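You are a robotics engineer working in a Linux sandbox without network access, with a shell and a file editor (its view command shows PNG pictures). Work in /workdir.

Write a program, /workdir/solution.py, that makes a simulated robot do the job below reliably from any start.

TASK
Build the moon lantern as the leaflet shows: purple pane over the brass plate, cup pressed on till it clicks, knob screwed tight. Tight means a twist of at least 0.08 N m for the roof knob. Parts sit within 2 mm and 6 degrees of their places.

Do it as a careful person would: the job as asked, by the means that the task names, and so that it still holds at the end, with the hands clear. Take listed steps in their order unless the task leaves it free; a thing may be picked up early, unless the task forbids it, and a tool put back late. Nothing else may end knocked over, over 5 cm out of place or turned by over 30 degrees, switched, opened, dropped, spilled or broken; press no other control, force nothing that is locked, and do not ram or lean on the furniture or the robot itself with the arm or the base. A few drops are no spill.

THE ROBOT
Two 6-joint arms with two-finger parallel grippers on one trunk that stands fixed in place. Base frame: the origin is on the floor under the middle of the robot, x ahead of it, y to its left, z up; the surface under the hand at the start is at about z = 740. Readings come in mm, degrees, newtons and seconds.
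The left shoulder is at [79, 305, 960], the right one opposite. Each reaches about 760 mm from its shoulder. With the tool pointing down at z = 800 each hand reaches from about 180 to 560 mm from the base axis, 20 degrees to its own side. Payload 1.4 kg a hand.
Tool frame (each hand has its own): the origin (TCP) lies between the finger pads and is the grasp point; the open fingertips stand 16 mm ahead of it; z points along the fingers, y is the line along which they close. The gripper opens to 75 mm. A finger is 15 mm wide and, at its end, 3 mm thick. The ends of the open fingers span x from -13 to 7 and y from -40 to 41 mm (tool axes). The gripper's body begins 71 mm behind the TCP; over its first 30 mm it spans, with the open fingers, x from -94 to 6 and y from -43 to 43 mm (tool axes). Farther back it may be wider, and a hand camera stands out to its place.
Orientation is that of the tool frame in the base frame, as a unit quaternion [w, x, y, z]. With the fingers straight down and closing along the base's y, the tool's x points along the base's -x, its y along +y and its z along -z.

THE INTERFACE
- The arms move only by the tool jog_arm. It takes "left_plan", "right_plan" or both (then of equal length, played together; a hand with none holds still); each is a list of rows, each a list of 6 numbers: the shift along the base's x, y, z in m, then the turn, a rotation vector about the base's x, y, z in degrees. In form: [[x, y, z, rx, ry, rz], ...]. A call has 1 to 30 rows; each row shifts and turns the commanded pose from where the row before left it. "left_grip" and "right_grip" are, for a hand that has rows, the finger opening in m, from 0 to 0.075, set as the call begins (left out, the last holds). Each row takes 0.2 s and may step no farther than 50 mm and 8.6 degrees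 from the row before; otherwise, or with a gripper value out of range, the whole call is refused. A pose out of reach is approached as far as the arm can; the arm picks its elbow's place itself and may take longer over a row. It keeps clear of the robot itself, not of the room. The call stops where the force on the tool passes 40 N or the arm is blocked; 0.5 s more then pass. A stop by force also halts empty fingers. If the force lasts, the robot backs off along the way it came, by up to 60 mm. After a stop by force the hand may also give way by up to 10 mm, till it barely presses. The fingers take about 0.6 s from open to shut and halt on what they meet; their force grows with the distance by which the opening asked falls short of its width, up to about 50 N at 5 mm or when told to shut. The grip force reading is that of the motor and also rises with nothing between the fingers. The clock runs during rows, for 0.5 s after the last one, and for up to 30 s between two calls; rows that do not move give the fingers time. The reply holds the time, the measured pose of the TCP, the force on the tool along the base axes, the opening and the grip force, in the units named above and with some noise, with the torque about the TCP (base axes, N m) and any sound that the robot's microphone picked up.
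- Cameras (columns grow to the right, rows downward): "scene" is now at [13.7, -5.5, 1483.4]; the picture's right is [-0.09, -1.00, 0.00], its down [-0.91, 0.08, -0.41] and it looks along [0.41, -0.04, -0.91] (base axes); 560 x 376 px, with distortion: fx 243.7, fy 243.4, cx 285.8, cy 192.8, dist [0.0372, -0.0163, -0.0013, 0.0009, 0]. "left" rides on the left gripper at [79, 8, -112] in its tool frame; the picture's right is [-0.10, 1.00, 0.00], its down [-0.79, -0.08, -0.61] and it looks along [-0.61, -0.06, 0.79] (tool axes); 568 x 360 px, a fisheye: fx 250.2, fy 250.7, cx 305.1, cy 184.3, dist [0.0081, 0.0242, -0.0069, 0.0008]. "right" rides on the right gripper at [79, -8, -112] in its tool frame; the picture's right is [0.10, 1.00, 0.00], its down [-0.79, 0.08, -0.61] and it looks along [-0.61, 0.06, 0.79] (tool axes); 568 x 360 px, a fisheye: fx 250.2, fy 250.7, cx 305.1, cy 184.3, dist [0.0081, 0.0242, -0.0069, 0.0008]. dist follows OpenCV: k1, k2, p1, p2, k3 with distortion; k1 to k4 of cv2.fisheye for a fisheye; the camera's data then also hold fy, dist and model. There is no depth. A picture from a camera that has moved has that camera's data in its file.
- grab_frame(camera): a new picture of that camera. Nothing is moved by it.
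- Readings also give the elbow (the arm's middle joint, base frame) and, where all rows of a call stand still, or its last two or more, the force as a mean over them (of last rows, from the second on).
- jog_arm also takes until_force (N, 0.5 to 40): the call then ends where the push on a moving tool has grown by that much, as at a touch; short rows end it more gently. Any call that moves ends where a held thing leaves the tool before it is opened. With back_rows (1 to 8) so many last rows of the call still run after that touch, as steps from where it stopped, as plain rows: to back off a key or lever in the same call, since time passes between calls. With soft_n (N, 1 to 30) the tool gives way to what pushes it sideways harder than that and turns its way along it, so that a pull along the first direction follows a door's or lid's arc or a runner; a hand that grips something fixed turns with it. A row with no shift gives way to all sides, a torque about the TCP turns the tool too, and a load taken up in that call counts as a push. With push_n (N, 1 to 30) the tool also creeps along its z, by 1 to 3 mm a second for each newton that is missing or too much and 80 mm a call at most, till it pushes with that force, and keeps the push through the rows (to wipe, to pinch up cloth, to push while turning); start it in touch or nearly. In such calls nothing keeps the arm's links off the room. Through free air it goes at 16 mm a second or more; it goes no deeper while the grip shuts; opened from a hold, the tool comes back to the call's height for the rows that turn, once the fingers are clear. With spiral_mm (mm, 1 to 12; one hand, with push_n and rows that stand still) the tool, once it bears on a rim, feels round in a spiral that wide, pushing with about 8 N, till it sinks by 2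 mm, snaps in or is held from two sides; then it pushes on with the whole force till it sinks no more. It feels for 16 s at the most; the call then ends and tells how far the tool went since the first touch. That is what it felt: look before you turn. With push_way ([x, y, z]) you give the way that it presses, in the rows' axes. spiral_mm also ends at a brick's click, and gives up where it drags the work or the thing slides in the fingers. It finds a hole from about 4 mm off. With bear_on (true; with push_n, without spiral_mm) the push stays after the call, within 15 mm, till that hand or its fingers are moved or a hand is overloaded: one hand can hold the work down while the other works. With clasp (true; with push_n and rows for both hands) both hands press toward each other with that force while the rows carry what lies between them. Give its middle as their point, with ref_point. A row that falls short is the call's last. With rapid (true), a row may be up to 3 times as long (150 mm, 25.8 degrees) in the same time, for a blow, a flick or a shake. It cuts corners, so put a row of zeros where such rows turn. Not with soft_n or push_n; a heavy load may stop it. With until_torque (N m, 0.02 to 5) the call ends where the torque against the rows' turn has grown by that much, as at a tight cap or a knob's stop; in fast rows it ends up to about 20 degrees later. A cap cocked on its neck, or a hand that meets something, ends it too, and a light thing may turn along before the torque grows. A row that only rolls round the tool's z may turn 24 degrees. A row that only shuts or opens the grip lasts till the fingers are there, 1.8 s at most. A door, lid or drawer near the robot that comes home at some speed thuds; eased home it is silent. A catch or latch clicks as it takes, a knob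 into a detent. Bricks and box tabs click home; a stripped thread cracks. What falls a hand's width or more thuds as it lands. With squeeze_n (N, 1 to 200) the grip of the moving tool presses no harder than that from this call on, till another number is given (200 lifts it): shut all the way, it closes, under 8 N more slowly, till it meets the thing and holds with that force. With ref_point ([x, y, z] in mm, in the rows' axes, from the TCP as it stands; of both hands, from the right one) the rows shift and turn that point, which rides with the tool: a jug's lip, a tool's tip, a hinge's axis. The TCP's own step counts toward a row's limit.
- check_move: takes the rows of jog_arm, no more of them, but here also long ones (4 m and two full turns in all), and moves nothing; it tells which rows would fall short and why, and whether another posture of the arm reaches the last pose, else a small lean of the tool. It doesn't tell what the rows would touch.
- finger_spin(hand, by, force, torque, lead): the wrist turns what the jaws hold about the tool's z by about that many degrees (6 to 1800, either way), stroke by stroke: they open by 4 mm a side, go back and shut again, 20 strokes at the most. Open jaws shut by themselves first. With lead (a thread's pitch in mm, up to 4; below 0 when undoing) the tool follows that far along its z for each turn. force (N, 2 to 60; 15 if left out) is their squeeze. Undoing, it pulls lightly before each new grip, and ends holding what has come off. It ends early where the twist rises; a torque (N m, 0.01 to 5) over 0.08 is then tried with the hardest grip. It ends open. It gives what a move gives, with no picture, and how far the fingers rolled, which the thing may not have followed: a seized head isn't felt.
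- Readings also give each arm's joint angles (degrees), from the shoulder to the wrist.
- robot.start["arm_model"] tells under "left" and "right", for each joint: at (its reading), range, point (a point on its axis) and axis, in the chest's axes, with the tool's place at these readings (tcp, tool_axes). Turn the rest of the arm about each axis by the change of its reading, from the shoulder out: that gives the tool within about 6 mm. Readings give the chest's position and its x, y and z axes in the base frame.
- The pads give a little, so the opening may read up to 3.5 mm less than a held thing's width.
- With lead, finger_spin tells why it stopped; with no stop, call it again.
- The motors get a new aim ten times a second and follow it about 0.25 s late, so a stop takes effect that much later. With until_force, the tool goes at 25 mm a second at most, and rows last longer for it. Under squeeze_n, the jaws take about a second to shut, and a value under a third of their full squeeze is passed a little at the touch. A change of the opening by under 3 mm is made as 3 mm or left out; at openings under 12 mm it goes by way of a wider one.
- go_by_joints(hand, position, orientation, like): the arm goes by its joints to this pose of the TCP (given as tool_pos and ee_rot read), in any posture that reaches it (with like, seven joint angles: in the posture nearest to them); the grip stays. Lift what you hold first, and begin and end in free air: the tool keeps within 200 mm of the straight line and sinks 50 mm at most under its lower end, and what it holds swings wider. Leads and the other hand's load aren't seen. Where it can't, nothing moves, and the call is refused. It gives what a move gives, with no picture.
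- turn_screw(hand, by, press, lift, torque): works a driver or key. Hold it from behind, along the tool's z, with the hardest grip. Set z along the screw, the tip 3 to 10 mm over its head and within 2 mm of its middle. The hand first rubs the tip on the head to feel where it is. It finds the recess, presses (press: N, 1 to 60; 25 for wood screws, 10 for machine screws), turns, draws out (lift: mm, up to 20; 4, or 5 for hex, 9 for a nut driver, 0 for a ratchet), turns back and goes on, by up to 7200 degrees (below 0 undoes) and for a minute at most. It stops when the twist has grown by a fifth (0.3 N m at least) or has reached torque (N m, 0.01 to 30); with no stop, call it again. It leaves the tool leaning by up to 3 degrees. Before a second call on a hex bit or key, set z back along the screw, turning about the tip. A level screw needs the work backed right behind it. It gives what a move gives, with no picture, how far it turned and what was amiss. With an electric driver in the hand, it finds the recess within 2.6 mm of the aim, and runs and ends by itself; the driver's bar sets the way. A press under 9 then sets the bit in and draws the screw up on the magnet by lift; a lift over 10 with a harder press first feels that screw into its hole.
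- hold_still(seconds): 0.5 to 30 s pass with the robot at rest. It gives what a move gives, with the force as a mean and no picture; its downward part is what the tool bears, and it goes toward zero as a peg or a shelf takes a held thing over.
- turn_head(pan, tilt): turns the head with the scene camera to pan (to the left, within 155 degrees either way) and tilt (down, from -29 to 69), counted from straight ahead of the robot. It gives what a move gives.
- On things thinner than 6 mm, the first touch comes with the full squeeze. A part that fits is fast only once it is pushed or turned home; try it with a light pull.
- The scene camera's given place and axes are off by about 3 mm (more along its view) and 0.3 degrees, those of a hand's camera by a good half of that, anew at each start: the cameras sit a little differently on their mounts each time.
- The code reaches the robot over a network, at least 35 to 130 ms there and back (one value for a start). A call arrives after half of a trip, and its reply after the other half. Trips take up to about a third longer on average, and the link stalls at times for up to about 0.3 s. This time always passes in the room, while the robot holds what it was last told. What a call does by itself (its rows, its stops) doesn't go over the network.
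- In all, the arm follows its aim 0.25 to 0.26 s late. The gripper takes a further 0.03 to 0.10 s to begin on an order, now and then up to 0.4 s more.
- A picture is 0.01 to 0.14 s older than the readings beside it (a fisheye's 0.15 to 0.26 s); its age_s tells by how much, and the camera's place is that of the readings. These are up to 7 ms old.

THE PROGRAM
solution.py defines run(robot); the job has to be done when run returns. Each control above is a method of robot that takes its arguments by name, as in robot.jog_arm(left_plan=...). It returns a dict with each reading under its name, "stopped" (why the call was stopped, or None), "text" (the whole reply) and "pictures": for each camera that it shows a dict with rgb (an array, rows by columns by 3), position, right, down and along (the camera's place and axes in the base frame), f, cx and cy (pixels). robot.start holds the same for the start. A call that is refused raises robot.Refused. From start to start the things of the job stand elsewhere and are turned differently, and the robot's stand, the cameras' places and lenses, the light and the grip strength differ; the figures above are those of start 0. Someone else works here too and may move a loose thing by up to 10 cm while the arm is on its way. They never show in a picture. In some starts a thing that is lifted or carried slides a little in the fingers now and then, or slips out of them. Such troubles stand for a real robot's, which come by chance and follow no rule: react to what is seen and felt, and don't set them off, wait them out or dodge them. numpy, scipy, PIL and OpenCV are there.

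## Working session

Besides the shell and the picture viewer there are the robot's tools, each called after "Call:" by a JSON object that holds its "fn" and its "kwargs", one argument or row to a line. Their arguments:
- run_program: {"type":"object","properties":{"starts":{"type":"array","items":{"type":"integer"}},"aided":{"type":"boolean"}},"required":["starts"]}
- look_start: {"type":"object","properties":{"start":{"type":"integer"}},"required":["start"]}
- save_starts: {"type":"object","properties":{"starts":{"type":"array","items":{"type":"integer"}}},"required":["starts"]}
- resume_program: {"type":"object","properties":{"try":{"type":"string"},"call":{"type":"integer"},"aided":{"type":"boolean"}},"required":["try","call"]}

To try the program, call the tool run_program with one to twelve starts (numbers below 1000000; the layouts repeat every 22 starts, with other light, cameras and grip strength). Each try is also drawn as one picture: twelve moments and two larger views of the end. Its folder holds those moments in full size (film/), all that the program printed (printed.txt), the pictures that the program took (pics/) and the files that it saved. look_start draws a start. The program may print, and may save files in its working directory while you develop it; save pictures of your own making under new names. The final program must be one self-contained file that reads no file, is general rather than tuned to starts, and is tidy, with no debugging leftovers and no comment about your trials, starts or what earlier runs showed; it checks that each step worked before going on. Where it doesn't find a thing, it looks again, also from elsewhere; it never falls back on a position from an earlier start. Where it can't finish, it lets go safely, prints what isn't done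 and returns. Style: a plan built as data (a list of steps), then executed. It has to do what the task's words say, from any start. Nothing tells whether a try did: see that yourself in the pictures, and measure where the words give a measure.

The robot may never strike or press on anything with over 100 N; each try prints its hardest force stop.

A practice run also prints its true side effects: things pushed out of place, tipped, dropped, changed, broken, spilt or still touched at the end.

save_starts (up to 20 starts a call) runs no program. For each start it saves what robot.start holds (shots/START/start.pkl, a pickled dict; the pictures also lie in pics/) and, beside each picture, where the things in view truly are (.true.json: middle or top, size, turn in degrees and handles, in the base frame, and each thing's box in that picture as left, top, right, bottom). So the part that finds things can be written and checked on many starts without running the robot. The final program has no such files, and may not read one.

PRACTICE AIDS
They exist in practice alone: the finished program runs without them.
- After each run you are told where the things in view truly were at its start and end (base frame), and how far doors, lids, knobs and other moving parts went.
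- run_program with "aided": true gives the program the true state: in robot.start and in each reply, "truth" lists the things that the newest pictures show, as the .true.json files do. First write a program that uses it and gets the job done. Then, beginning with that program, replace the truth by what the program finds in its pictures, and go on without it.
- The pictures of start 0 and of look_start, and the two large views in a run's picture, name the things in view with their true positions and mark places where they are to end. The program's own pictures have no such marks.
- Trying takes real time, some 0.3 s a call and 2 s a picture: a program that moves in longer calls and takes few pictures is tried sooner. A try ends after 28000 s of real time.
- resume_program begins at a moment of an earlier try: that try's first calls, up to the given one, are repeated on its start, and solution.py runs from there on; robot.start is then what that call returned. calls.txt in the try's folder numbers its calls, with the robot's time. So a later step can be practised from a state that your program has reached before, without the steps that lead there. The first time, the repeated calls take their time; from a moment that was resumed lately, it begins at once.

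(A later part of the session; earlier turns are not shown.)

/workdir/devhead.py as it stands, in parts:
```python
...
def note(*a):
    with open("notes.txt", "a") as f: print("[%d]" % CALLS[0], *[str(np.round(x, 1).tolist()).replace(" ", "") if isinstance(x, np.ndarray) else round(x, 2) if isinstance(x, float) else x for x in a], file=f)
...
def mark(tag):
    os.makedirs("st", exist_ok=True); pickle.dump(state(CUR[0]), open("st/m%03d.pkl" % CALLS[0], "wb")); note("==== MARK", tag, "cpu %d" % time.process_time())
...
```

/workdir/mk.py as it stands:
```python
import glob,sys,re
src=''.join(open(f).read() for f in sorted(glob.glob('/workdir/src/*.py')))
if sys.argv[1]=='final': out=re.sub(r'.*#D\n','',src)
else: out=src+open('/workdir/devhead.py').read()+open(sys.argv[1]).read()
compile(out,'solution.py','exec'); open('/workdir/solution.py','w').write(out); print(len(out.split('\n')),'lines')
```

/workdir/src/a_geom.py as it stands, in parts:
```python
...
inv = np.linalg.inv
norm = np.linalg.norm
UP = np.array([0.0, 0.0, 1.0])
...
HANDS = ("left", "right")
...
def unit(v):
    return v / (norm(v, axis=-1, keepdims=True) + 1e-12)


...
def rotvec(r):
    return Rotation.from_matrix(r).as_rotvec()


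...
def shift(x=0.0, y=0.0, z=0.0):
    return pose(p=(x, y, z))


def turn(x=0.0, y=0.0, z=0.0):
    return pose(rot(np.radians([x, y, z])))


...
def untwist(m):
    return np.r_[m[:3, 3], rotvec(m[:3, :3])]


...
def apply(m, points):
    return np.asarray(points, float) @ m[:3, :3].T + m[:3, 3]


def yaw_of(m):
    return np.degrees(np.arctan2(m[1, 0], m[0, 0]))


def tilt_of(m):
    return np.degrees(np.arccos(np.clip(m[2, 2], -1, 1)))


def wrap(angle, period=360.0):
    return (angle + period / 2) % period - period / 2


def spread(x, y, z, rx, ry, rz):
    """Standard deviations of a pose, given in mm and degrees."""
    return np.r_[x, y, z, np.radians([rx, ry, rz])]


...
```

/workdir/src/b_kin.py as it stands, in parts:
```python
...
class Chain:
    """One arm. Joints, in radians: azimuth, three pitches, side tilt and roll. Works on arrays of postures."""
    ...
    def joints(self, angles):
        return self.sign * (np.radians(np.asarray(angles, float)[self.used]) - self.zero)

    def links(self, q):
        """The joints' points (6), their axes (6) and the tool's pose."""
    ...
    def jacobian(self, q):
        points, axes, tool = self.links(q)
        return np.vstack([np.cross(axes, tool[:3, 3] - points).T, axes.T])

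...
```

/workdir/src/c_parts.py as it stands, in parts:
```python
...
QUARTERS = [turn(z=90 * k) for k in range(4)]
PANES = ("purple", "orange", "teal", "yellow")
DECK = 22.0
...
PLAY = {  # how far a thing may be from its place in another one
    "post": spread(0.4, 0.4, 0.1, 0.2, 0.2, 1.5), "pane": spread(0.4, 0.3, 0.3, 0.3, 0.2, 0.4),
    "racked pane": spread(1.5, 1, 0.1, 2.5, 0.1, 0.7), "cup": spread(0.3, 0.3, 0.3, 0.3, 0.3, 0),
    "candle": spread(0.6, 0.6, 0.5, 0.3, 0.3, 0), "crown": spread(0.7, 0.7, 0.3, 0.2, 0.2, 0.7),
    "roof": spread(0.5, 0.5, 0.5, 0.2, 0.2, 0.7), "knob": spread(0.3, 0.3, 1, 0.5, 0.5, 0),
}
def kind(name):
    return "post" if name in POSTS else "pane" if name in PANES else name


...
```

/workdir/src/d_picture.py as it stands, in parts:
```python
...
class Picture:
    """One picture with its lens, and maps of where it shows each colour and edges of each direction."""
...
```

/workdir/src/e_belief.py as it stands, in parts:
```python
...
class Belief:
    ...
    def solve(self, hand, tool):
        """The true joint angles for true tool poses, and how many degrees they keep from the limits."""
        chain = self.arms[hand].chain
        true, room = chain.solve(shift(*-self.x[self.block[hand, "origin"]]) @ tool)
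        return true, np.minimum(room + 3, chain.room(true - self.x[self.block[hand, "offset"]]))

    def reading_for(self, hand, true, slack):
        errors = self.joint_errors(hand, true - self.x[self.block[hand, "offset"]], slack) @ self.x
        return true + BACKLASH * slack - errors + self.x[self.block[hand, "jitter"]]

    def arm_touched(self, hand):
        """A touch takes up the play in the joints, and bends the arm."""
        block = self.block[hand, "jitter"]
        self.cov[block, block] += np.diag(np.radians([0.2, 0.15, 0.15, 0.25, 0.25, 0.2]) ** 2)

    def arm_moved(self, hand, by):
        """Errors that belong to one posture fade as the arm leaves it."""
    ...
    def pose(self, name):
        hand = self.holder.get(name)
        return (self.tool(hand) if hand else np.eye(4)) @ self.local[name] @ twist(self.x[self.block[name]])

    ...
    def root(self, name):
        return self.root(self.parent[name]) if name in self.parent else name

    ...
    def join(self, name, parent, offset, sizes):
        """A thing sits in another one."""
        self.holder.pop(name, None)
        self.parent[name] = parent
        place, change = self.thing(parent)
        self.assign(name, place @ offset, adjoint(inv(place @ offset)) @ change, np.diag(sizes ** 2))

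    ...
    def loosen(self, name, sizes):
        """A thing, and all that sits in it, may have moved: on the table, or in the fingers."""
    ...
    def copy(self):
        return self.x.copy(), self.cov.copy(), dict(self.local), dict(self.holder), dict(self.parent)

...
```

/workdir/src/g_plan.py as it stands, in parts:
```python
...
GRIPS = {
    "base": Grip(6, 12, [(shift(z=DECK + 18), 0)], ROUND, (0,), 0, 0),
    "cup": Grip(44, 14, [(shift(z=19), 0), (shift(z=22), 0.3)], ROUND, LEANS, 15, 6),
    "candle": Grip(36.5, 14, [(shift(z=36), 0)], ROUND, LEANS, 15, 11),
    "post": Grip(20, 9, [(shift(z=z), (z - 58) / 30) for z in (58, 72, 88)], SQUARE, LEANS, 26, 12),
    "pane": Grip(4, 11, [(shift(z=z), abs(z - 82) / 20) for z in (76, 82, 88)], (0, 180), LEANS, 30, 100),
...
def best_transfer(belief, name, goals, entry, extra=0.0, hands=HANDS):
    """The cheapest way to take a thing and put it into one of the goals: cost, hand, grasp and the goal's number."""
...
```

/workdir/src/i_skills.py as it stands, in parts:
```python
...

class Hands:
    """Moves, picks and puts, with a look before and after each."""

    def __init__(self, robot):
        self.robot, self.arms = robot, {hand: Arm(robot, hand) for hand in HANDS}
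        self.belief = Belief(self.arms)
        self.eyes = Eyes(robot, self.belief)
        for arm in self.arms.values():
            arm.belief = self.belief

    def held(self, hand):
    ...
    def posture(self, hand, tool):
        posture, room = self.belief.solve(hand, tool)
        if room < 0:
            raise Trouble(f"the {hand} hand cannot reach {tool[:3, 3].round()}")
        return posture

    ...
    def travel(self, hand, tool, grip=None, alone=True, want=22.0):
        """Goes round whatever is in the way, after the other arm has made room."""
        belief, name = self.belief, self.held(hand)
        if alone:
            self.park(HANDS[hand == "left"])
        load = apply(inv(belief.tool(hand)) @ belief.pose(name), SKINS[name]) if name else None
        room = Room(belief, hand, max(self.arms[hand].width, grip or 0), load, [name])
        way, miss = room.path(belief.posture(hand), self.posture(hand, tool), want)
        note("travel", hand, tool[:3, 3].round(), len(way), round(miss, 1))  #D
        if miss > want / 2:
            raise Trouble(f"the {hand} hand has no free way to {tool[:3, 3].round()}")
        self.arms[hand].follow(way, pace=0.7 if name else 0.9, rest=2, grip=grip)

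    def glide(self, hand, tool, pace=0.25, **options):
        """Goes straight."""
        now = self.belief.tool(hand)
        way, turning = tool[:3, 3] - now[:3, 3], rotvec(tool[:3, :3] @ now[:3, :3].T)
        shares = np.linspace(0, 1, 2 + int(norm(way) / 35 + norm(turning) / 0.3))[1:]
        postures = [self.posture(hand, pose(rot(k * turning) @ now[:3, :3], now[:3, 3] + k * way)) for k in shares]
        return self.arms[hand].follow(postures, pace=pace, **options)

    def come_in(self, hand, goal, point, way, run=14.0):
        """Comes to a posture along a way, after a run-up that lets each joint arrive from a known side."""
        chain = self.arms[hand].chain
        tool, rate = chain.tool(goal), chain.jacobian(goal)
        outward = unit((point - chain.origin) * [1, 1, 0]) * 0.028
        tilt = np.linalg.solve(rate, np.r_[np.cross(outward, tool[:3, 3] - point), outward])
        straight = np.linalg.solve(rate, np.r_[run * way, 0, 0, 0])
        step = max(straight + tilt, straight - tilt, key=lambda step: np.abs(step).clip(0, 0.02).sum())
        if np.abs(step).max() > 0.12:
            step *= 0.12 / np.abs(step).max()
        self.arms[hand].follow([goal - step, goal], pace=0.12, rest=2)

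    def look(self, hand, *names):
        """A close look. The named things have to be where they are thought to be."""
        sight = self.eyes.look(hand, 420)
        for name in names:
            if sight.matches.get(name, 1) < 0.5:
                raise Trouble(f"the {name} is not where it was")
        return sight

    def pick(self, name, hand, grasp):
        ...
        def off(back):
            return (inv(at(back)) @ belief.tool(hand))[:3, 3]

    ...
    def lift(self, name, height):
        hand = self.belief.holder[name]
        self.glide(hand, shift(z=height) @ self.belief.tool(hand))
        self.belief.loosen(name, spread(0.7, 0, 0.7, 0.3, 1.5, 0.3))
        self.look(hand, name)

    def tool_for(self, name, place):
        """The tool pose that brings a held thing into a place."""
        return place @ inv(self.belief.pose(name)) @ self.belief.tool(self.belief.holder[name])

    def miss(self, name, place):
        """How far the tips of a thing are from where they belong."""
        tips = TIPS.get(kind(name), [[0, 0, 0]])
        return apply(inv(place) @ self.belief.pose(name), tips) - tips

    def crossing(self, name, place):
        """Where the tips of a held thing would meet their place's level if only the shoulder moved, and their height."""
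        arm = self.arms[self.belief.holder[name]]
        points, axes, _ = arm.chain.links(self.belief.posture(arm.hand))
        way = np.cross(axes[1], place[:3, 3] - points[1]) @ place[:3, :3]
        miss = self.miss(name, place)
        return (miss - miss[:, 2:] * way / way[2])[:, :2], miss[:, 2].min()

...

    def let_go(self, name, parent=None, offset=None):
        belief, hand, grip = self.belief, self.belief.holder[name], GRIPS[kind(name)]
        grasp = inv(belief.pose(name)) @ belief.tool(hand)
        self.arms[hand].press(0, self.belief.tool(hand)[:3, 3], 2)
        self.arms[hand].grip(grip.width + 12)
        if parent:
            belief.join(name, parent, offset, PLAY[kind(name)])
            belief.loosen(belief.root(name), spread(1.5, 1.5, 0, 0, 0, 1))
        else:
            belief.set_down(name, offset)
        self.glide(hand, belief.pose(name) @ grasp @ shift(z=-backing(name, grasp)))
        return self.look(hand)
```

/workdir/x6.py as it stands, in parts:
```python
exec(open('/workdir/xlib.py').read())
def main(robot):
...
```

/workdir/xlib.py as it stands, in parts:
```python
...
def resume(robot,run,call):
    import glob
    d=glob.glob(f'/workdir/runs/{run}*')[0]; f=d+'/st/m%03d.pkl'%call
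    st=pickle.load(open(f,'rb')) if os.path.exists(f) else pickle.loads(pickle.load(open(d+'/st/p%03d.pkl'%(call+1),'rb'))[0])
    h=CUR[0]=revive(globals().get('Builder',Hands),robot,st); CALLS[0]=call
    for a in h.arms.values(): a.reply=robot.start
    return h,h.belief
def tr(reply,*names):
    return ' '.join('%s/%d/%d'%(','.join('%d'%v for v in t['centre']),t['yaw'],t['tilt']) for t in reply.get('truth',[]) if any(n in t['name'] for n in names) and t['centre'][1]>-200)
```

Call:
{"fn": "run_program", "kwargs": {
  "starts": [0,23,26],
  "aided": true
}}

```text
start 0: the program ran to its end; ended at 255 s after 90 calls; force stops 0; side effects: none; picture: runs/019_start0/film.png
truly, at the start (base frame, mm): lantern base middle [391.0, -50.0, 754.0], turned 65.0 degrees; battery candle middle [309.0, 343.0, 771.0], turned -12.0 degrees; grooved post middle [444.0, 329.0, 809.0], turned -91.0 degrees; grooved post middle [444.0, 269.0, 809.0], turned -1.0 degrees; grooved post middle [443.0, 209.0, 809.0], turned -91.0 degrees; grooved post middle [442.0, 149.0, 809.0], turned -1.0 degrees; lantern pane middle [384.0, -394.0, 797.0], turned -105.0 degrees; lantern pane middle [276.0, -365.0, 797.0], turned -105.0 degrees; lantern pane middle [438.0, -409.0, 797.0], turned -105.0 degrees; lantern pane middle [330.0, -380.0, 797.0], turned -105.0 degrees; lantern crown middle [277.0, 168.0, 746.0], turned -95.0 degrees; lantern roof middle [402.0, -220.0, 773.0], turned -86.0 degrees; candle cup middle [250.0, -261.0, 750.0], turned 2.0 degrees; roof knob middle [428.0, 72.0, 754.0], turned 83.0 degrees; pane holder middle [359.0, -388.0, 752.0], turned -105.0 degrees; post holder middle [443.0, 239.0, 750.0], turned -91.0 degrees
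truly, at the end (base frame, mm): lantern base middle [391.0, -50.0, 754.0], turned 65.0 degrees; battery candle middle [309.0, 343.0, 771.0], turned -12.0 degrees; grooved post middle [444.0, 329.0, 809.0], turned -91.0 degrees; grooved post middle [444.0, 269.0, 809.0], turned -1.0 degrees; grooved post middle [443.0, 209.0, 809.0], turned -91.0 degrees; grooved post middle [442.0, 149.0, 809.0], turned -1.0 degrees; lantern pane middle [384.0, -394.0, 797.0], turned -105.0 degrees; lantern pane middle [276.0, -365.0, 797.0], turned -105.0 degrees; lantern pane middle [438.0, -409.0, 797.0], turned -105.0 degrees; lantern pane middle [330.0, -380.0, 797.0], turned -105.0 degrees; lantern crown middle [277.0, 168.0, 746.0], turned -95.0 degrees; lantern roof middle [402.0, -220.0, 773.0], turned -86.0 degrees; candle cup middle [250.0, -261.0, 750.0], turned 2.0 degrees; roof knob middle [428.0, 72.0, 754.0], turned 83.0 degrees; leaflet middle [683.0, -166.0, 873.0], turned -75.0 degrees; pumpkin ornament middle [840.0, 420.0, 773.0], turned -90.0 degrees

start 23: the program ran to its end; ended at 254 s after 90 calls; force stops 0; side effects: none; picture: runs/019_start23/film.png
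truly, at the start (base frame, mm): lantern base middle [458.0, -39.0, 754.0], turned -173.0 degrees; battery candle middle [303.0, 327.0, 771.0], turned 126.0 degrees; grooved post middle [459.0, 320.0, 809.0], turned -67.0 degrees; grooved post middle [482.0, 264.0, 809.0], turned 23.0 degrees; grooved post middle [506.0, 209.0, 809.0], turned -67.0 degrees; grooved post middle [529.0, 154.0, 809.0], turned 23.0 degrees; lantern pane middle [407.0, -357.0, 797.0], turned -100.0 degrees; lantern pane middle [296.0, -337.0, 797.0], turned -100.0 degrees; lantern pane middle [462.0, -367.0, 797.0], turned -100.0 degrees; lantern pane middle [352.0, -347.0, 797.0], turned -100.0 degrees; lantern crown middle [332.0, 173.0, 746.0], turned -97.0 degrees; lantern roof middle [395.0, -195.0, 773.0], turned 83.0 degrees; candle cup middle [318.0, -54.0, 750.0], turned 15.0 degrees; roof knob middle [400.0, 403.0, 754.0], turned -4.0 degrees; pane holder middle [381.0, -353.0, 752.0], turned -100.0 degrees; post holder middle [494.0, 237.0, 750.0], turned -67.0 degrees
truly, at the end (base frame, mm): lantern base middle [458.0, -39.0, 754.0], turned -173.0 degrees; battery candle middle [303.0, 327.0, 771.0], turned 126.0 degrees; grooved post middle [459.0, 320.0, 809.0], turned -67.0 degrees; grooved post middle [482.0, 264.0, 809.0], turned 23.0 degrees; grooved post middle [506.0, 209.0, 809.0], turned -67.0 degrees; grooved post middle [529.0, 154.0, 809.0], turned 23.0 degrees; lantern pane middle [407.0, -357.0, 797.0], turned -100.0 degrees; lantern pane middle [296.0, -337.0, 797.0], turned -100.0 degrees; lantern pane middle [462.0, -367.0, 797.0], turned -100.0 degrees; lantern pane middle [352.0, -347.0, 797.0], turned -100.0 degrees; lantern crown middle [332.0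, 173.0, 746.0], turned -97.0 degrees; lantern roof middle [395.0, -195.0, 773.0], turned 83.0 degrees; candle cup middle [318.0, -54.0, 750.0], turned 15.0 degrees; roof knob middle [400.0, 403.0, 754.0], turned -4.0 degrees; post holder middle [494.0, 237.0, 750.0], turned -67.0 degrees; pane holder middle [381.0, -353.0, 752.0], turned -100.0 degrees

start 26: the program ran to its end; ended at 253 s after 90 calls; force stops 0; side effects: none; picture: runs/019_start26/film.png
truly, at the start (base frame, mm): lantern base middle [438.0, -22.0, 754.0], turned 171.0 degrees; battery candle middle [456.0, 436.0, 771.0], turned -174.0 degrees; grooved post middle [561.0, 261.0, 809.0], turned -90.0 degrees; grooved post middle [561.0, 201.0, 809.0], turned 0.0 degrees; grooved post middle [561.0, 141.0, 809.0], turned -90.0 degrees; grooved post middle [561.0, 81.0, 809.0], turned 0.0 degrees; lantern pane middle [528.0, -384.0, 797.0], turned -65.0 degrees; lantern pane middle [427.0, -431.0, 797.0], turned -65.0 degrees; lantern pane middle [579.0, -361.0, 797.0], turned -65.0 degrees; lantern pane middle [478.0, -408.0, 797.0], turned -65.0 degrees; lantern crown middle [399.0, 214.0, 746.0], turned -172.0 degrees; lantern roof middle [357.0, -221.0, 773.0], turned 101.0 degrees; candle cup middle [558.0, -97.0, 750.0], turned -15.0 degrees; roof knob middle [395.0, 367.0, 754.0], turned -95.0 degrees; pane holder middle [505.0, -395.0, 752.0], turned -65.0 degrees; post holder middle [561.0, 171.0, 750.0], turned -90.0 degrees
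truly, at the end (base frame, mm): lantern base middle [438.0, -22.0, 754.0], turned 171.0 degrees; battery candle middle [456.0, 436.0, 771.0], turned -174.0 degrees; grooved post middle [561.0, 261.0, 809.0], turned -90.0 degrees; grooved post middle [561.0, 201.0, 809.0], turned 0.0 degrees; grooved post middle [561.0, 141.0, 809.0], turned -90.0 degrees; grooved post middle [561.0, 81.0, 809.0], turned 0.0 degrees; lantern pane middle [528.0, -384.0, 797.0], turned -65.0 degrees; lantern pane middle [427.0, -431.0, 797.0], turned -65.0 degrees; lantern pane middle [579.0, -361.0, 797.0], turned -65.0 degrees; lantern pane middle [478.0, -408.0, 797.0], turned -65.0 degrees; lantern crown middle [399.0, 214.0, 746.0], turned -172.0 degrees; lantern roof middle [357.0, -221.0, 773.0], turned 101.0 degrees; candle cup middle [558.0, -97.0, 750.0], turned -15.0 degrees; roof knob middle [395.0, 367.0, 754.0], turned -95.0 degrees; pane holder middle [505.0, -395.0, 752.0], turned -65.0 degrees; post holder middle [561.0, 171.0, 750.0], turned -90.0 degrees
```

```bash
cd /workdir && cat > fr4.py <<'E'
from dev import *
A=[]
for f in sorted(glob.glob('runs/019*/band.pkl')):
    o=pickle.load(open(f,'rb')); l=np.array([x[5] for x in o]).reshape(2,5,4,2,6); A.append(l)
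A=np.array(A); band=(A[...,0,:]-A[...,1,:])/2; off=A.mean(-2)
print('by start/hand\n',band.mean((2,3)).reshape(-1,6)); print('by r\n',band.mean((0,1,3))); print('by speed 8 8 20 4\n',band.mean((0,1,2)))
print('off by r\n',off.mean((0,1,3))); print('off by start',off.mean((2,3)).reshape(-1,6))
res=A-A.mean(3,keepdims=True); print('sd by speed\n',res.std((0,1,2,4))*1.15)
ch=Chain(pickle.load(open('shots/0/start.pkl','rb')),'left')
for x in o[:40:8]:
    p,ax,t=ch.links(x[4]); print(np.degrees(x[4]).round(), np.cross(ax[1],p[1:4]-p[4])[:,2].round(),np.cross(ax[1],p[1:4]-t[:3,3])[:,2].round())
E
python fr4.py
```

```text
by start/hand
 [[0.43 1.42 1.07 0.93 0.7  0.74]
 [0.41 1.48 1.11 0.96 0.91 0.65]
 [0.31 1.41 0.97 1.   0.95 0.87]
 [0.43 1.48 1.16 0.82 0.86 0.87]
 [0.35 1.51 1.16 0.83 0.73 0.88]
 [0.37 1.4  1.14 0.89 0.67 0.8 ]]
by r
 [[0.42 1.   1.07 0.77 0.82 0.81]
 [0.41 1.3  1.07 0.81 0.81 0.82]
 [0.38 1.5  1.02 0.83 0.81 0.8 ]
 [0.37 1.64 1.1  0.96 0.8  0.79]
 [0.34 1.8  1.25 1.16 0.77 0.79]]
by speed 8 8 20 4
 [[0.39 1.47 1.13 0.93 0.8  0.82]
 [0.4  1.43 1.07 0.88 0.81 0.78]
 [0.4  1.52 1.13 0.95 0.79 0.81]
 [0.34 1.38 1.07 0.87 0.81 0.81]]
off by r
 [[-0.01 -0.13  0.18  0.02  0.02  0.  ]
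 [-0.07 -0.19  0.2   0.02  0.01 -0.05]
 [-0.   -0.25  0.16  0.01  0.04 -0.01]
 [-0.   -0.28  0.08 -0.05 -0.    0.04]
 [ 0.   -0.3   0.14 -0.04  0.03  0.  ]]
off by start [[-0.02 -0.16  0.22  0.02  0.02 -0.06]
 [ 0.02 -0.26  0.13  0.04  0.    0.03]
 [-0.06 -0.26  0.12 -0.02 -0.02 -0.09]
 [ 0.05 -0.28  0.05 -0.09  0.06  0.06]
 [-0.11 -0.16  0.28  0.05 -0.01  0.03]
 [ 0.02 -0.25  0.11 -0.05  0.07  0.02]]
sd by speed
 [[0.09 0.18 0.3  0.24 0.11 0.14]
 [0.09 0.18 0.3  0.24 0.1  0.11]
 [0.11 0.19 0.25 0.22 0.13 0.15]
 [0.12 0.2  0.27 0.2  0.13 0.13]]
[ 12.   2. 103.  77.   2.   2.] [258. 249.  -3.] [207. 199. -54.]
[12. 19. 82. 76.  2.  2.] [343. 255.   3.] [307. 219. -33.]
[13. 32. 64. 77.  2.  2.] [398. 260.  10.] [378. 240.  -9.]
[12. 35. 60. 62.  2.  2.] [432. 279.  29.] [457. 304.  54.]
[12. 38. 64. 35.  2.  2.] [465. 303.  51.] [547. 385. 133.]
```

```bash
cd /workdir
cat > src/f_arm.py <<'E'


# ---------------------------------------------------------------- driving an arm

class Trouble(Exception):
    """Something did not go as planned."""


STILL = np.radians([0.06, 0.1, 0.2, 0.2, 0.2, 0.3])  # smaller moves are left out, as a joint would jump past them
STROKE = np.radians([0.8, 1.3, 1.3, 1.3, 1.1, 1.1])  # after a move this long, a joint trails by its usual lag
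STIFFNESS = np.array([90, 90, 90, 25, 10, 10]) * 1e3  # N mm per radian
SHOULDER = np.eye(6)[1]


class Arm:
    """Sends joint paths as rows, leading each joint by its friction, and keeps the readings."""

    def __init__(self, robot, hand):
        self.robot, self.hand, self.chain = robot, hand, Chain(robot.start, hand)
        self.belief, self.q, self.slack, self.friction = None, None, np.zeros(6), np.ones(6)
        self.read(robot.start)
        self.aim = self.q.copy()
        self.mount = inv(self.chain.tool(self.q)) @ Picture(hand, robot.start["pictures"][hand]).told

    def read(self, reply):
        q = self.chain.joints(reply[self.hand + "_joint angles"])
        rate = self.chain.jacobian(q)[:3]
        miss = reply[self.hand + "_tool_pos"] - self.chain.tool(q)[:3, 3]
        q = q + rate.T @ np.linalg.solve(rate @ rate.T + 200 ** 2 * np.eye(3), miss)
        if self.belief:
            self.slack = np.clip(self.slack + (q - self.q) / np.radians(0.25), -1, 1)
            self.belief.arm_moved(self.hand, q - self.q)
        self.q, self.width, self.reply = q, reply[self.hand + "_width"], reply

    def lag(self, q):
        """How far friction, which grows with the weight that a joint bears, keeps it behind its command."""
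        points, axes, tool = self.chain.links(q)
        shoulder, elbow, wrist = np.cross(axes[1], points[1:4] - [points[4], points[4], tool[:3, 3]])[:, 2]
        return self.friction * np.radians([0.38, max(shoulder / 260, 0.7), max(elbow / 240, 0.9),
                                           0.8 + max(wrist, 0) / 370, 0.8, 0.8])

    def send(self, aims, pace=1.0, rest=0, grip=None, **options):
        """Leads the command through the given postures. Gives the last reply."""
        path = [self.aim]
        for aim in aims:
            tools = self.chain.tool(np.linspace(path[-1], aim, 9))
            way = norm(np.diff(tools[:, :3, 3], axis=0), axis=1).max()
            angle = np.degrees(norm(np.diff(tools[:, :3, :3], axis=0), axis=(1, 2)).max() / np.sqrt(2))
            path += list(np.linspace(path[-1], aim, 1 + max(1, int(np.ceil(8 * max(way / 45, angle / 8) / pace))))[1:])
        path += [path[-1]] * rest
        tools = self.chain.tool(np.array(path))
        rows = [[*(b[:3, 3] - a[:3, 3]) / 1000, *np.degrees(rotvec(b[:3, :3] @ a[:3, :3].T))] for a, b in zip(tools, tools[1:])]
        if grip is not None:
            options[self.hand + "_grip"] = grip / 1000
        for first in range(0, len(rows), 30):
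            self.read(self.robot.jog_arm(**{self.hand + "_plan": rows[first:first + 30]}, **options))
            self.aim = path[min(first + 30, len(rows))]
            if self.reply["stopped"]:
                self.aim = self.q.copy()
                break
        return self.reply

    def follow(self, postures, free=True, **options):
        """Moves through true postures and then takes the lead off. In free air, it learns from what is left over."""
        belief, aims, stroke = self.belief, [], np.zeros(6)
        true, here, slack, lead = belief.posture(self.hand), self.q, self.slack, self.aim - self.q
        for goal in postures:
            moving = np.abs(goal - true) > STILL
            sign = np.where(moving, np.sign(goal - true), slack)
            stroke = stroke * (sign == slack) + moving * np.abs(goal - true)
            true, slack = np.where(moving, goal, true), sign
            wanted = np.where(moving, self.lag(here) * slack, lead)
            if np.abs(wanted - lead).max() > 0.01:
                aims.append(here + 0.2 * lead + 0.8 * wanted)
            here = np.where(moving, belief.reading_for(self.hand, goal, slack), here)
            lead = np.where(moving, self.lag(here) * slack, lead)
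            aims.append(here + lead)
        reply = self.send(aims + [aims[-1]] * 2 + [here], **options)
        if reply["stopped"] or np.abs(self.q - here).max() > 0.09 and free:
            self.aim = self.q.copy()
            raise Trouble(f"the {self.hand} arm was held up ({reply['stopped']})")
        if free:
            short = (here - self.q) * (stroke > STROKE / 2)
            self.friction = np.clip(self.friction + 0.06 * short * slack / self.lag(here), 0.6, 1.6)
            self.aim = self.aim - np.where(np.abs(short) > 0.4 * self.lag(here), 0.6, 0.3) * short
        return reply

    def sink(self, angle, rows=6):
        """Lowers the hand by the shoulder alone, so that no other joint jumps."""
        start = self.q + SHOULDER * max(self.aim[1] - self.q[1], 1.1 * self.lag(self.q)[1])
        return self.send([(self.aim + start) / 2, *np.linspace(start, start + SHOULDER * angle, rows)], rest=1)

    def press(self, force, point, rows=4):
        """Bears down on a point with about this force; with none, takes the load off."""
        wrench = np.r_[-force * UP, np.cross(point - self.chain.tool(self.q)[:3, 3], -force * UP)]
        lead = self.chain.jacobian(self.q).T @ wrench / STIFFNESS
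        aim = self.q + lead + np.clip(2 * lead, -self.lag(self.q), self.lag(self.q))
        return self.send(np.linspace(self.aim, aim, rows + 1)[1:], rest=1)

    def grip(self, width, **options):
        return self.send([], rest=1, grip=width, **options)
E
python - <<'E'
s=open('/workdir/src/i_skills.py').read()
a=s.index('    def come_in('); b=s.index('    def look(self, hand, *names)')
s=s[:a]+'''    def come_in(self, hand, goal, point, way, run=14.0):
        """Comes to a posture along a way, after a run-up that lets every joint arrive sliding, from a known side."""
        chain = self.arms[hand].chain
        tool, outward = chain.tool(goal), unit((point - chain.origin) * [1, 1, 0])
        turns = SWAYS @ np.array([outward, np.cross(UP, outward), UP])
        steps = np.linalg.solve(chain.jacobian(goal), np.c_[run * way + np.cross(turns, tool[:3, 3] - point), turns].T).T
        strokes = np.where([0, 1, 0, 0, 0, 0], steps, np.abs(steps)) / STROKE
        step = steps[(strokes.clip(-1, 1).sum(1) - 8 * norm(turns, axis=1) - 3 * np.abs(steps).max(1)).argmax()]
        self.arms[hand].follow([goal - step * min(1, 0.12 / np.abs(step).max()), goal], pace=0.14)

'''+s[b:]
a=s.index('    def miss('); b=s.index('    def let_go(')
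s=s[:a]+'''    def crossing(self, hand, place, fit, mouth):
        """How far off the tips of a held thing would meet the mouth's level if only the shoulder moved; their heights."""
        points, axes, _ = self.arms[hand].chain.links(self.belief.posture(hand))
        way = np.cross(axes[1], mouth[:3, 3] - points[1]) @ mouth[:3, :3]
        tips = apply(inv(mouth) @ place, fit.tips)
        return (tips - tips[:, 2:] * way / way[2])[:, :2] - fit.targets, tips[:, 2]

    def poised(self, hand, fit, mouth):
        """The pose just over a mouth from which the shoulder alone brings each tip into its place."""
        place = mouth @ turn(y=fit.tilt)
        place = shift(z=HOVER - self.crossing(hand, place, fit, mouth)[1].min()) @ place
        off = self.crossing(hand, place, fit, mouth)[0]
        if fit.tilt:
            place = mouth @ turn(z=-np.degrees(np.diff(off[:, 1])[0] / np.diff(fit.targets[:, 0])[0])) @ inv(mouth) @ place
        return mouth @ shift(*-self.crossing(hand, place, fit, mouth)[0].mean(0)) @ inv(mouth) @ place

    def line_up(self, name, fit, mouth, tries=12):
        """Brings a held thing over the mouth of its place, again and again until it is seen to be true to it."""
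        belief, hand = self.belief, self.belief.holder[name]

        def true(attempt):
            off, heights = self.crossing(hand, belief.pose(name), fit, mouth())
            note("    line", off, heights)  #D
            return norm(off / fit.within, axis=1).max() < 1 + attempt / tries and heights.min() > 0.5

        for attempt in range(tries):
            place = self.poised(hand, fit, mouth())
            self.come_in(hand, self.posture(hand, self.tool_for(name, place)), mouth()[:3, 3], -UP)
            if true(attempt) or attempt == 0:
                self.look(hand)
                if true(attempt):
                    return

    def dip(self, name, fit, mouth):
        """Lowers a lined-up thing, tip after tip. Tells whether all went in."""
        belief, hand = self.belief, self.belief.holder[name]
        arm, reach = self.arms[hand], norm((mouth[:3, 3] - self.arms[hand].chain.origin)[:2])
        for tip in ([np.min, np.max] if fit.tilt else [np.max]):
            for push in range(4):
                height = tip(self.crossing(hand, belief.pose(name), fit, mouth)[1])
                if height < -3:
                    break
                if push > 1 and height < 1 or push == 3:
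                    return False
                arm.sink((height + 5 if push == 0 else max(height, 0) + 3) / reach)
                note("     dip", *self.crossing(hand, belief.pose(name), fit, mouth))  #D
        return True

'''+s[b:]
a=s.index('TIPS = '); b=s.index('\n\nclass Hands')
s=s[:a]+'''SWAYS = np.radians([[a, b, c] for a in (-1.5, 0, 1.5) for b in (-2.5, -1.2, 0, 1.2, 2.5) for c in (-2, -1, 0, 1, 2)])
HOVER = 5.0


class Fit:
    """How a thing enters its place: its leading tips, how far off these may be, and a tilt that lets one go first."""

    def __init__(self, within, tips=((0, 0, 0),), targets=None, tilt=0.0):
        self.within, self.tips, self.tilt = np.array(within), np.array(tips, float), tilt
        self.targets = self.tips[:, :2] if targets is None else np.array(targets, float)
'''+s[b:]
s=s.replace("pace=0.7 if name else 0.9, rest=2, grip=grip","pace=0.7 if name else 0.9, grip=grip")
open('/workdir/src/i_skills.py','w').write(s)
s=open('/workdir/xlib.py').read()
s=s.replace("a.reply=robot.start","a.reply=robot.start; a.__dict__.pop('lag',0); a.__dict__.setdefault('friction',np.ones(6))")
open('/workdir/xlib.py','w').write(s)
E
cat > x5.py <<'E'
exec(open('/workdir/xlib.py').read())
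def main(robot):
    h,b=resume(robot,'013',209); a=h.arms['right']; n='purple'
    off=min([shift(0,-45,DECK)@turn(z=t) for t in (0,180)],key=lambda o:abs(wrap(yaw_of(b.pose('base')@o)-yaw_of(b.pose(n)))))
    M=lambda:shift(z=100)@b.pose('base')@off
    s=1 if (inv(M())@[*a.chain.origin,1])[0]>0 else -1
    fit=Fit((1.3,.35),[[-39.5,0,0],[39.5,0,0]],[[-38.2,0],[38.2,0]],8*s)
    h.glide('right',h.tool_for(n,shift(z=14)@h.poised('right',fit,M())))
    for t in range(14):
        h.line_up(n,fit,M); pre=h.crossing('right',b.pose(n),fit,M())[0]; ok=h.dip(n,fit,M()); note('TRIAL',pre,ok,h.crossing('right',b.pose(n),fit,M())[1],tr(a.reply,'grooved')[:38])
        if t==0: mark('first')
        b.arm_touched('right'); h.glide('right',h.tool_for(n,shift(z=14)@h.poised('right',fit,M())),free=False); b.loosen(n,spread(.3,0,.3,.1,.5,.1)); b.loosen('base',spread(.5,.5,0,0,0,.3))
    note(a.friction*10)
E
python mk.py x5.py
```

```text
1526 lines
```

Call:
{"fn": "resume_program", "kwargs": {
  "try": "013_start0",
  "call": 209,
  "aided": true
}}

```text
start 0: the program ran to its end; ended at 795 s after 154 calls; force stops 0; side effects: ml purple is still touched; picture: runs/020_start0/film.png
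truly, at the start (base frame, mm): lantern base middle [391.0, -50.0, 754.0], turned 65.0 degrees; battery candle middle [309.0, 343.0, 771.0], turned -12.0 degrees; grooved post middle [444.0, 329.0, 809.0], turned -91.0 degrees; grooved post middle [444.0, 269.0, 809.0], turned -1.0 degrees; grooved post middle [443.0, 209.0, 809.0], turned -91.0 degrees; grooved post middle [442.0, 149.0, 809.0], turned -1.0 degrees; lantern pane middle [384.0, -394.0, 797.0], turned -105.0 degrees; lantern pane middle [276.0, -365.0, 797.0], turned -105.0 degrees; lantern pane middle [438.0, -409.0, 797.0], turned -105.0 degrees; lantern pane middle [330.0, -380.0, 797.0], turned -105.0 degrees; lantern crown middle [277.0, 168.0, 746.0], turned -95.0 degrees; lantern roof middle [402.0, -220.0, 773.0], turned -86.0 degrees; candle cup middle [250.0, -261.0, 750.0], turned 2.0 degrees; roof knob middle [428.0, 72.0, 754.0], turned 83.0 degrees; pane holder middle [359.0, -388.0, 752.0], turned -105.0 degrees; post holder middle [443.0, 239.0, 750.0], turned -91.0 degrees
truly, at the end (base frame, mm): lantern base middle [390.0, -50.0, 754.0], turned 65.0 degrees; battery candle middle [390.0, -50.0, 802.0], turned 34.0 degrees; grooved post middle [450.0, -29.0, 811.0], turned 155.0 degrees; grooved post middle [412.0, -110.0, 811.0], turned 65.0 degrees; grooved post middle [369.0, 10.0, 811.0], turned -115.0 degrees; grooved post middle [331.0, -72.0, 811.0], turned -25.0 degrees; lantern pane middle [430.0, -75.0, 934.0], turned 64.0 degrees; lantern pane middle [276.0, -365.0, 797.0], turned -105.0 degrees; lantern pane middle [438.0, -409.0, 797.0], turned -105.0 degrees; lantern pane middle [330.0, -380.0, 797.0], turned -105.0 degrees; lantern crown middle [277.0, 168.0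, 746.0], turned -95.0 degrees; lantern roof middle [402.0, -220.0, 773.0], turned -86.0 degrees; candle cup middle [390.0, -50.0, 772.0], turned -38.0 degrees; roof knob middle [428.0, 72.0, 754.0], turned 83.0 degrees; leaflet middle [683.0, -166.0, 873.0], turned -75.0 degrees; pane holder middle [359.0, -388.0, 752.0], turned -105.0 degrees
```

```bash
cd /workdir && grep -v "low:" runs/020_start0/notes.txt | cut -c1-200 | head -50; grep TRIAL runs/020_start0/notes.txt; tail -3 runs/020_start0/notes.txt
```

```text
[211]     line [[0.0,-0.6],[-0.3,-0.4]] [16.2,5.2]
[212]     line [[0.3,0.2],[-0.1,0.1]] [16.3,5.3]
[213]      dip [[0.1,0.1],[0.1,-0.2]] [8.5,-1.4]
[214]      dip [[0.1,0.2],[0.3,-0.2]] [4.9,-4.5]
[215]      dip [[-0.3,0.4],[0.4,-0.3]] [-5.8,-13.6]
[215] TRIAL [[0.3,0.2],[-0.1,0.1]] True [-5.8,-13.6] 450,-29,811/155/0 410,-112,811/64/2 36
[215] ==== MARK first cpu 0
[217]     line [[0.8,-1.1],[0.6,-1.1]] [15.0,4.3]
[218]     line [[-0.4,-2.3],[-0.8,-1.9]] [15.0,4.0]
[219]     line [[0.1,-1.6],[-0.2,-1.3]] [14.9,4.0]
[220]     line [[-0.7,-1.0],[-1.1,-0.7]] [15.2,4.3]
[221]     line [[-0.2,-0.8],[-0.5,-0.7]] [15.6,4.7]
[222]     line [[1.8,-1.4],[1.5,-1.3]] [14.5,3.9]
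[223]     line [[1.2,-0.6],[0.9,-0.6]] [15.4,4.6]
[224]     line [[0.6,-0.5],[0.4,-0.5]] [14.9,4.2]
[225]     line [[1.5,0.1],[1.4,-0.1]] [14.2,3.7]
[226]      dip [[1.4,0.0],[1.8,-0.6]] [2.4,-6.3]
[227]      dip [[1.3,0.1],[2.1,-0.8]] [-7.4,-14.7]
[227] TRIAL [[1.5,0.1],[1.4,-0.1]] True [-7.4,-14.7] 450,-29,811/155/0 410,-112,812/65/3 36
[229]     line [[1.9,-0.4],[1.8,-0.5]] [14.5,4.1]
[230]     line [[1.3,-0.2],[1.0,-0.1]] [14.8,4.1]
[231]     line [[0.5,0.1],[0.2,0.2]] [15.1,4.3]
[232]     line [[0.9,-0.7],[0.7,-0.6]] [14.9,4.2]
[233]     line [[0.1,0.1],[-0.2,0.1]] [15.7,4.8]
[234]     line [[0.5,0.3],[0.3,0.2]] [15.1,4.4]
[235]      dip [[0.1,0.4],[0.6,-0.1]] [0.9,-7.7]
[236]      dip [[0.1,0.5],[0.9,-0.3]] [-8.9,-16.1]
[236] TRIAL [[0.5,0.3],[0.3,0.2]] True [-8.9,-16.1] 450,-29,811/155/0 410,-112,812/65/3 36
[238]     line [[1.6,-0.7],[1.4,-0.8]] [17.3,6.5]
[239]     line [[1.4,-0.9],[1.2,-0.9]] [16.1,5.6]
[240]     line [[1.1,-0.6],[0.8,-0.6]] [16.5,5.5]
[241]     line [[1.0,-0.0],[0.6,-0.1]] [16.7,5.7]
[242]     line [[1.2,0.3],[0.8,0.2]] [17.5,6.5]
[243]     line [[1.9,-0.5],[1.7,-0.3]] [15.0,4.3]
[244]     line [[1.1,-0.5],[0.8,-0.3]] [15.5,4.7]
[245]     line [[0.4,0.2],[0.1,0.2]] [16.0,5.1]
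[246]     line [[0.8,-0.9],[0.5,-1.0]] [15.6,4.8]
[247]     line [[0.7,-0.6],[0.4,-0.6]] [15.6,4.8]
[248]     line [[1.0,-0.4],[0.6,-0.3]] [16.2,5.2]
[249]     line [[0.4,0.6],[0.0,0.6]] [16.6,5.4]
[250]     line [[0.2,0.4],[-0.1,0.4]] [15.5,4.6]
[251]     line [[0.6,0.4],[0.4,0.4]] [15.0,4.2]
[252]      dip [[0.4,0.5],[0.6,0.2]] [4.8,-4.5]
[253]      dip [[0.3,0.6],[1.0,-0.1]] [-7.0,-14.6]
[253] TRIAL [[0.6,0.4],[0.4,0.4]] True [-7.0,-14.6] 450,-29,811/155/0 410,-112,811/65/2 36
[255]     line [[0.7,-0.2],[0.4,-0.3]] [16.0,5.1]
[256]     line [[-0.0,-1.1],[-0.4,-1.2]] [16.3,5.2]
[257]     line [[0.5,-1.0],[0.2,-0.9]] [15.8,4.9]
[258]     line [[0.0,-0.3],[-0.3,-0.3]] [15.5,4.4]
[259]     line [[0.6,0.7],[0.3,0.6]] [15.2,4.4]
[215] TRIAL [[0.3,0.2],[-0.1,0.1]] True [-5.8,-13.6] 450,-29,811/155/0 410,-112,811/64/2 36
[227] TRIAL [[1.5,0.1],[1.4,-0.1]] True [-7.4,-14.7] 450,-29,811/155/0 410,-112,812/65/3 36
[236] TRIAL [[0.5,0.3],[0.3,0.2]] True [-8.9,-16.1] 450,-29,811/155/0 410,-112,812/65/3 36
[253] TRIAL [[0.6,0.4],[0.4,0.4]] True [-7.0,-14.6] 450,-29,811/155/0 410,-112,811/65/2 36
[270] TRIAL [[0.5,-0.3],[0.1,-0.2]] True [-6.4,-14.2] 450,-29,811/155/0 410,-112,812/65/2 36
[286] TRIAL [[1.0,0.5],[0.8,0.5]] True [-5.6,-13.3] 451,-29,811/155/0 410,-112,811/65/3 36
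[291] TRIAL [[0.2,-0.1],[-0.2,0.1]] True [-6.6,-14.5] 450,-29,811/155/0 410,-112,811/65/2 36
[297] TRIAL [[0.5,-0.1],[0.1,-0.3]] True [-7.1,-14.7] 450,-29,811/155/0 410,-112,812/64/3 36
[305] TRIAL [[0.2,-0.3],[-0.1,-0.3]] True [-5.7,-13.7] 450,-29,811/155/0 410,-112,811/65/2 36
[313] TRIAL [[0.8,-0.1],[0.5,-0.1]] True [-8.9,-15.9] 450,-29,811/155/0 410,-112,812/65/3 36
[332] TRIAL [[1.7,-0.1],[1.4,-0.1]] True [-4.6,-12.3] 450,-29,811/155/0 410,-112,812/65/3 36
[342] TRIAL [[0.6,0.1],[0.2,-0.1]] True [-8.9,-16.4] 450,-29,811/155/0 410,-112,812/65/3 36
[349] TRIAL [[1.0,0.1],[0.6,0.2]] True [-6.4,-14.4] 450,-29,811/155/0 410,-112,811/65/3 36
[362] TRIAL [[0.1,0.0],[-0.3,0.1]] True [-8.2,-15.7] 450,-29,811/155/0 410,-112,812/64/2 36
[362]      dip [[-0.2,0.2],[0.6,-0.5]] [-8.2,-15.7]
[362] TRIAL [[0.1,0.0],[-0.3,0.1]] True [-8.2,-15.7] 450,-29,811/155/0 410,-112,812/64/2 36
[363] [10.9,10.3,10.6,9.9,10.7,10.4]
```

```bash
cd /workdir
python - <<'E'
s=open('/workdir/src/i_skills.py').read()
s=s.replace("arm.sink((height + 5 if push == 0 else max(height, 0) + 3) / reach)","arm.sink((max(height, 0) + 3) / reach)")
a=s.index('    def let_go(')
s=s[:a]+'''    def jolted(self, name, parent):
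        """After a touch the arm, the held thing and the work may all have given way a little."""
        self.belief.arm_touched(self.belief.holder[name])
        self.belief.loosen(name, spread(0.3, 0, 0.3, 0.2, 0.5, 0.2))
        self.belief.loosen(self.belief.root(parent), spread(0.8, 0.8, 0, 0, 0, 0.5))

    def insert(self, name, parent, offset):
        """Carries a held thing to its place in another one and sets it in."""
        belief, hand, entry = self.belief, self.belief.holder[name], GRIPS[kind(name)].entry
        arm, aside = self.arms[hand], np.zeros(2)

        def place():
            return belief.pose(parent) @ offset

        def mouth():
            return place() @ shift(*aside, entry)

        def hover():
            return self.tool_for(name, shift(z=14) @ self.poised(hand, fit, mouth()))

        fit = FITS[kind(name)].towards(apply(inv(place()), arm.chain.origin))
        self.travel(hand, hover())
        self.look(hand, name, belief.root(parent))
        for attempt in range(12):
            self.line_up(name, fit, mouth)
            if self.dip(name, fit, mouth()):
                break
            note("   BLOCKED")  #D
            self.glide(hand, hover(), free=False)
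            self.jolted(name, parent)
            aside = fit.within * 0.5 * np.sqrt(attempt) * [np.sin(2.4 * attempt), np.cos(2.4 * attempt)]
        else:
            raise Trouble(f"the {name} does not go in")
        for height in np.arange(entry - 12, 0, -45):
            self.glide(hand, self.tool_for(name, shift(z=height) @ place()), free=False, pace=0.15)
            note("   down", untwist(inv(place()) @ belief.pose(name)) * [1, 1, 1, 57, 57, 57], truths(arm.reply, place()))  #D
        if (inv(place()) @ belief.pose(name))[2, 3] > 6:
            self.glide(hand, self.tool_for(name, place()), free=False, pace=0.15)
        for force in fit.forces:
            clicked = "snap" in arm.press(force, place()[:3, 3])["text"]
            note("   press", force, untwist(inv(place()) @ belief.pose(name)) * [1, 1, 1, 57, 57, 57], truths(arm.reply, place()))  #D
            if clicked:
                break
        self.let_go(name, parent, offset)
        note("   after", untwist(inv(place()) @ belief.pose(name)) * [1, 1, 1, 57, 57, 57], truths(arm.reply, place()))  #D

'''+s[a:]
a=s.index('class Fit:'); b=s.index('\n\nclass Hands')
s=s[:a]+'''class Fit:
    """How a thing goes into its place: how far off its tips may be, and the pushes that bring it home."""

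    def __init__(self, within, forces, tips=((0, 0, 0),), inset=0.0, tilt=0.0):
        self.within, self.forces, self.tips = np.array(within), forces, np.array(tips, float)
        self.inset, self.tilt = inset, tilt
        self.targets = self.tips[:, :2] - inset * np.sign(self.tips[:, :2])

    def towards(self, point):
        """The same, tilted so that the tip nearer to the point goes in first."""
        return Fit(self.within, self.forces, self.tips, self.inset, np.copysign(self.tilt, point[0]))


FITS = {
    "cup": Fit((1.5, 1.5), (6, 12, 18, 24, 30)),
    "candle": Fit((1.0, 1.0), (3,)),
    "post": Fit((0.9, 0.9), (4, 8), [(0, 0, -12)]),
    "pane": Fit((1.3, 0.4), (3,), [(-39.5, 0, 0), (39.5, 0, 0)], 1.3, 8.0),
    "crown": Fit((1.0, 1.0), (4, 8), [(-45, -45, 0), (45, 45, 0)]),
    "roof": Fit((0.8, 0.8), (4, 8), [(-30, -30, 0), (30, 30, 0)]),
    "knob": Fit((1.0, 1.0), (3,)),
}
'''+s[b:]
open('/workdir/src/i_skills.py','w').write(s)
s=open('/workdir/devhead.py').read()
s+='''def truths(reply,place,r=75):
    return ' '.join('%s(%s/%d/%d)'%(t['name'].split()[-1][:4],','.join('%d'%v for v in t['centre']),t['yaw'],t['tilt']) for t in reply.get('truth',[]) if norm(np.array(t['centre'][:2])-place[:2,3])<r and t['name'] not in('battery candle','candle cup') and (t['tilt'] or t['name']!='grooved post'))
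'''
open('/workdir/devhead.py','w').write(s)
s=open('/workdir/xlib.py').read()
s+='''def do(h,name,parent,offsets,hands=HANDS):
    b=h.belief; g=GRIPS[kind(name)]; offsets=np.array(offsets)
    cost,hand,grasp,k=best_transfer(b,name,b.pose(parent)@offsets,g.entry,hands=hands); note('PLAN',name,cost,hand,k)
    note('lean',180-tilt_of(grasp),grasp[:3,3])
    h.pick(name,hand,grasp); h.lift(name,g.lift); mark('lifted'); h.insert(name,parent,offsets[k]); mark(name+' done'); return k
'''
open('/workdir/xlib.py','w').write(s)
E
cat > x4.py <<'E'
exec(open('/workdir/xlib.py').read())
def main(robot):
    h,b=resume(robot,'012',195); b.join('candle','cup',shift(z=9),PLAY['candle'])
    for n in ('purple','orange','yellow','teal'):
        do(h,n,'base',[QUARTERS[PANES.index(n)]@shift(0,-45,DECK)@turn(z=a) for a in (0,180)])
    do(h,'crown','base',[shift(z=DECK+100)@q for q in QUARTERS])
    do(h,'roof','crown',[shift(z=2)@q for q in QUARTERS])
E
python mk.py x4.py
```

```text
1584 lines
```

Call:
{"fn": "resume_program", "kwargs": {
  "try": "012_start0",
  "call": 195,
  "aided": true
}}

```text
start 0: the program ran to its end; ended at 843 s after 192 calls; force stops 0; side effects: none; picture: runs/021_start0/film.png
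truly, at the start (base frame, mm): lantern base middle [391.0, -50.0, 754.0], turned 65.0 degrees; battery candle middle [309.0, 343.0, 771.0], turned -12.0 degrees; grooved post middle [444.0, 329.0, 809.0], turned -91.0 degrees; grooved post middle [444.0, 269.0, 809.0], turned -1.0 degrees; grooved post middle [443.0, 209.0, 809.0], turned -91.0 degrees; grooved post middle [442.0, 149.0, 809.0], turned -1.0 degrees; lantern pane middle [384.0, -394.0, 797.0], turned -105.0 degrees; lantern pane middle [276.0, -365.0, 797.0], turned -105.0 degrees; lantern pane middle [438.0, -409.0, 797.0], turned -105.0 degrees; lantern pane middle [330.0, -380.0, 797.0], turned -105.0 degrees; lantern crown middle [277.0, 168.0, 746.0], turned -95.0 degrees; lantern roof middle [402.0, -220.0, 773.0], turned -86.0 degrees; candle cup middle [250.0, -261.0, 750.0], turned 2.0 degrees; roof knob middle [428.0, 72.0, 754.0], turned 83.0 degrees; pane holder middle [359.0, -388.0, 752.0], turned -105.0 degrees; post holder middle [443.0, 239.0, 750.0], turned -91.0 degrees
truly, at the end (base frame, mm): lantern base middle [391.0, -50.0, 754.0], turned 65.0 degrees; battery candle middle [390.0, -50.0, 802.0], turned 34.0 degrees; grooved post middle [412.0, -110.0, 811.0], turned 65.0 degrees; grooved post middle [369.0, 10.0, 811.0], turned -114.0 degrees; grooved post middle [330.0, -72.0, 811.0], turned -26.0 degrees; lantern pane middle [431.0, -70.0, 811.0], turned 65.0 degrees; lantern pane middle [350.0, -31.0, 811.0], turned 65.0 degrees; lantern pane middle [371.0, -91.0, 811.0], turned -25.0 degrees; lantern crown middle [391.0, -50.0, 868.0], turned -25.0 degrees; lantern roof middle [391.0, -50.0, 899.0], turned -115.0 degrees; roof knob middle [428.0, 72.0, 754.0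], turned 83.0 degrees; leaflet middle [683.0, -166.0, 873.0], turned -75.0 degrees; post holder middle [443.0, 239.0, 750.0], turned -91.0 degrees; pane holder middle [359.0, -388.0, 752.0], turned -105.0 degrees
```

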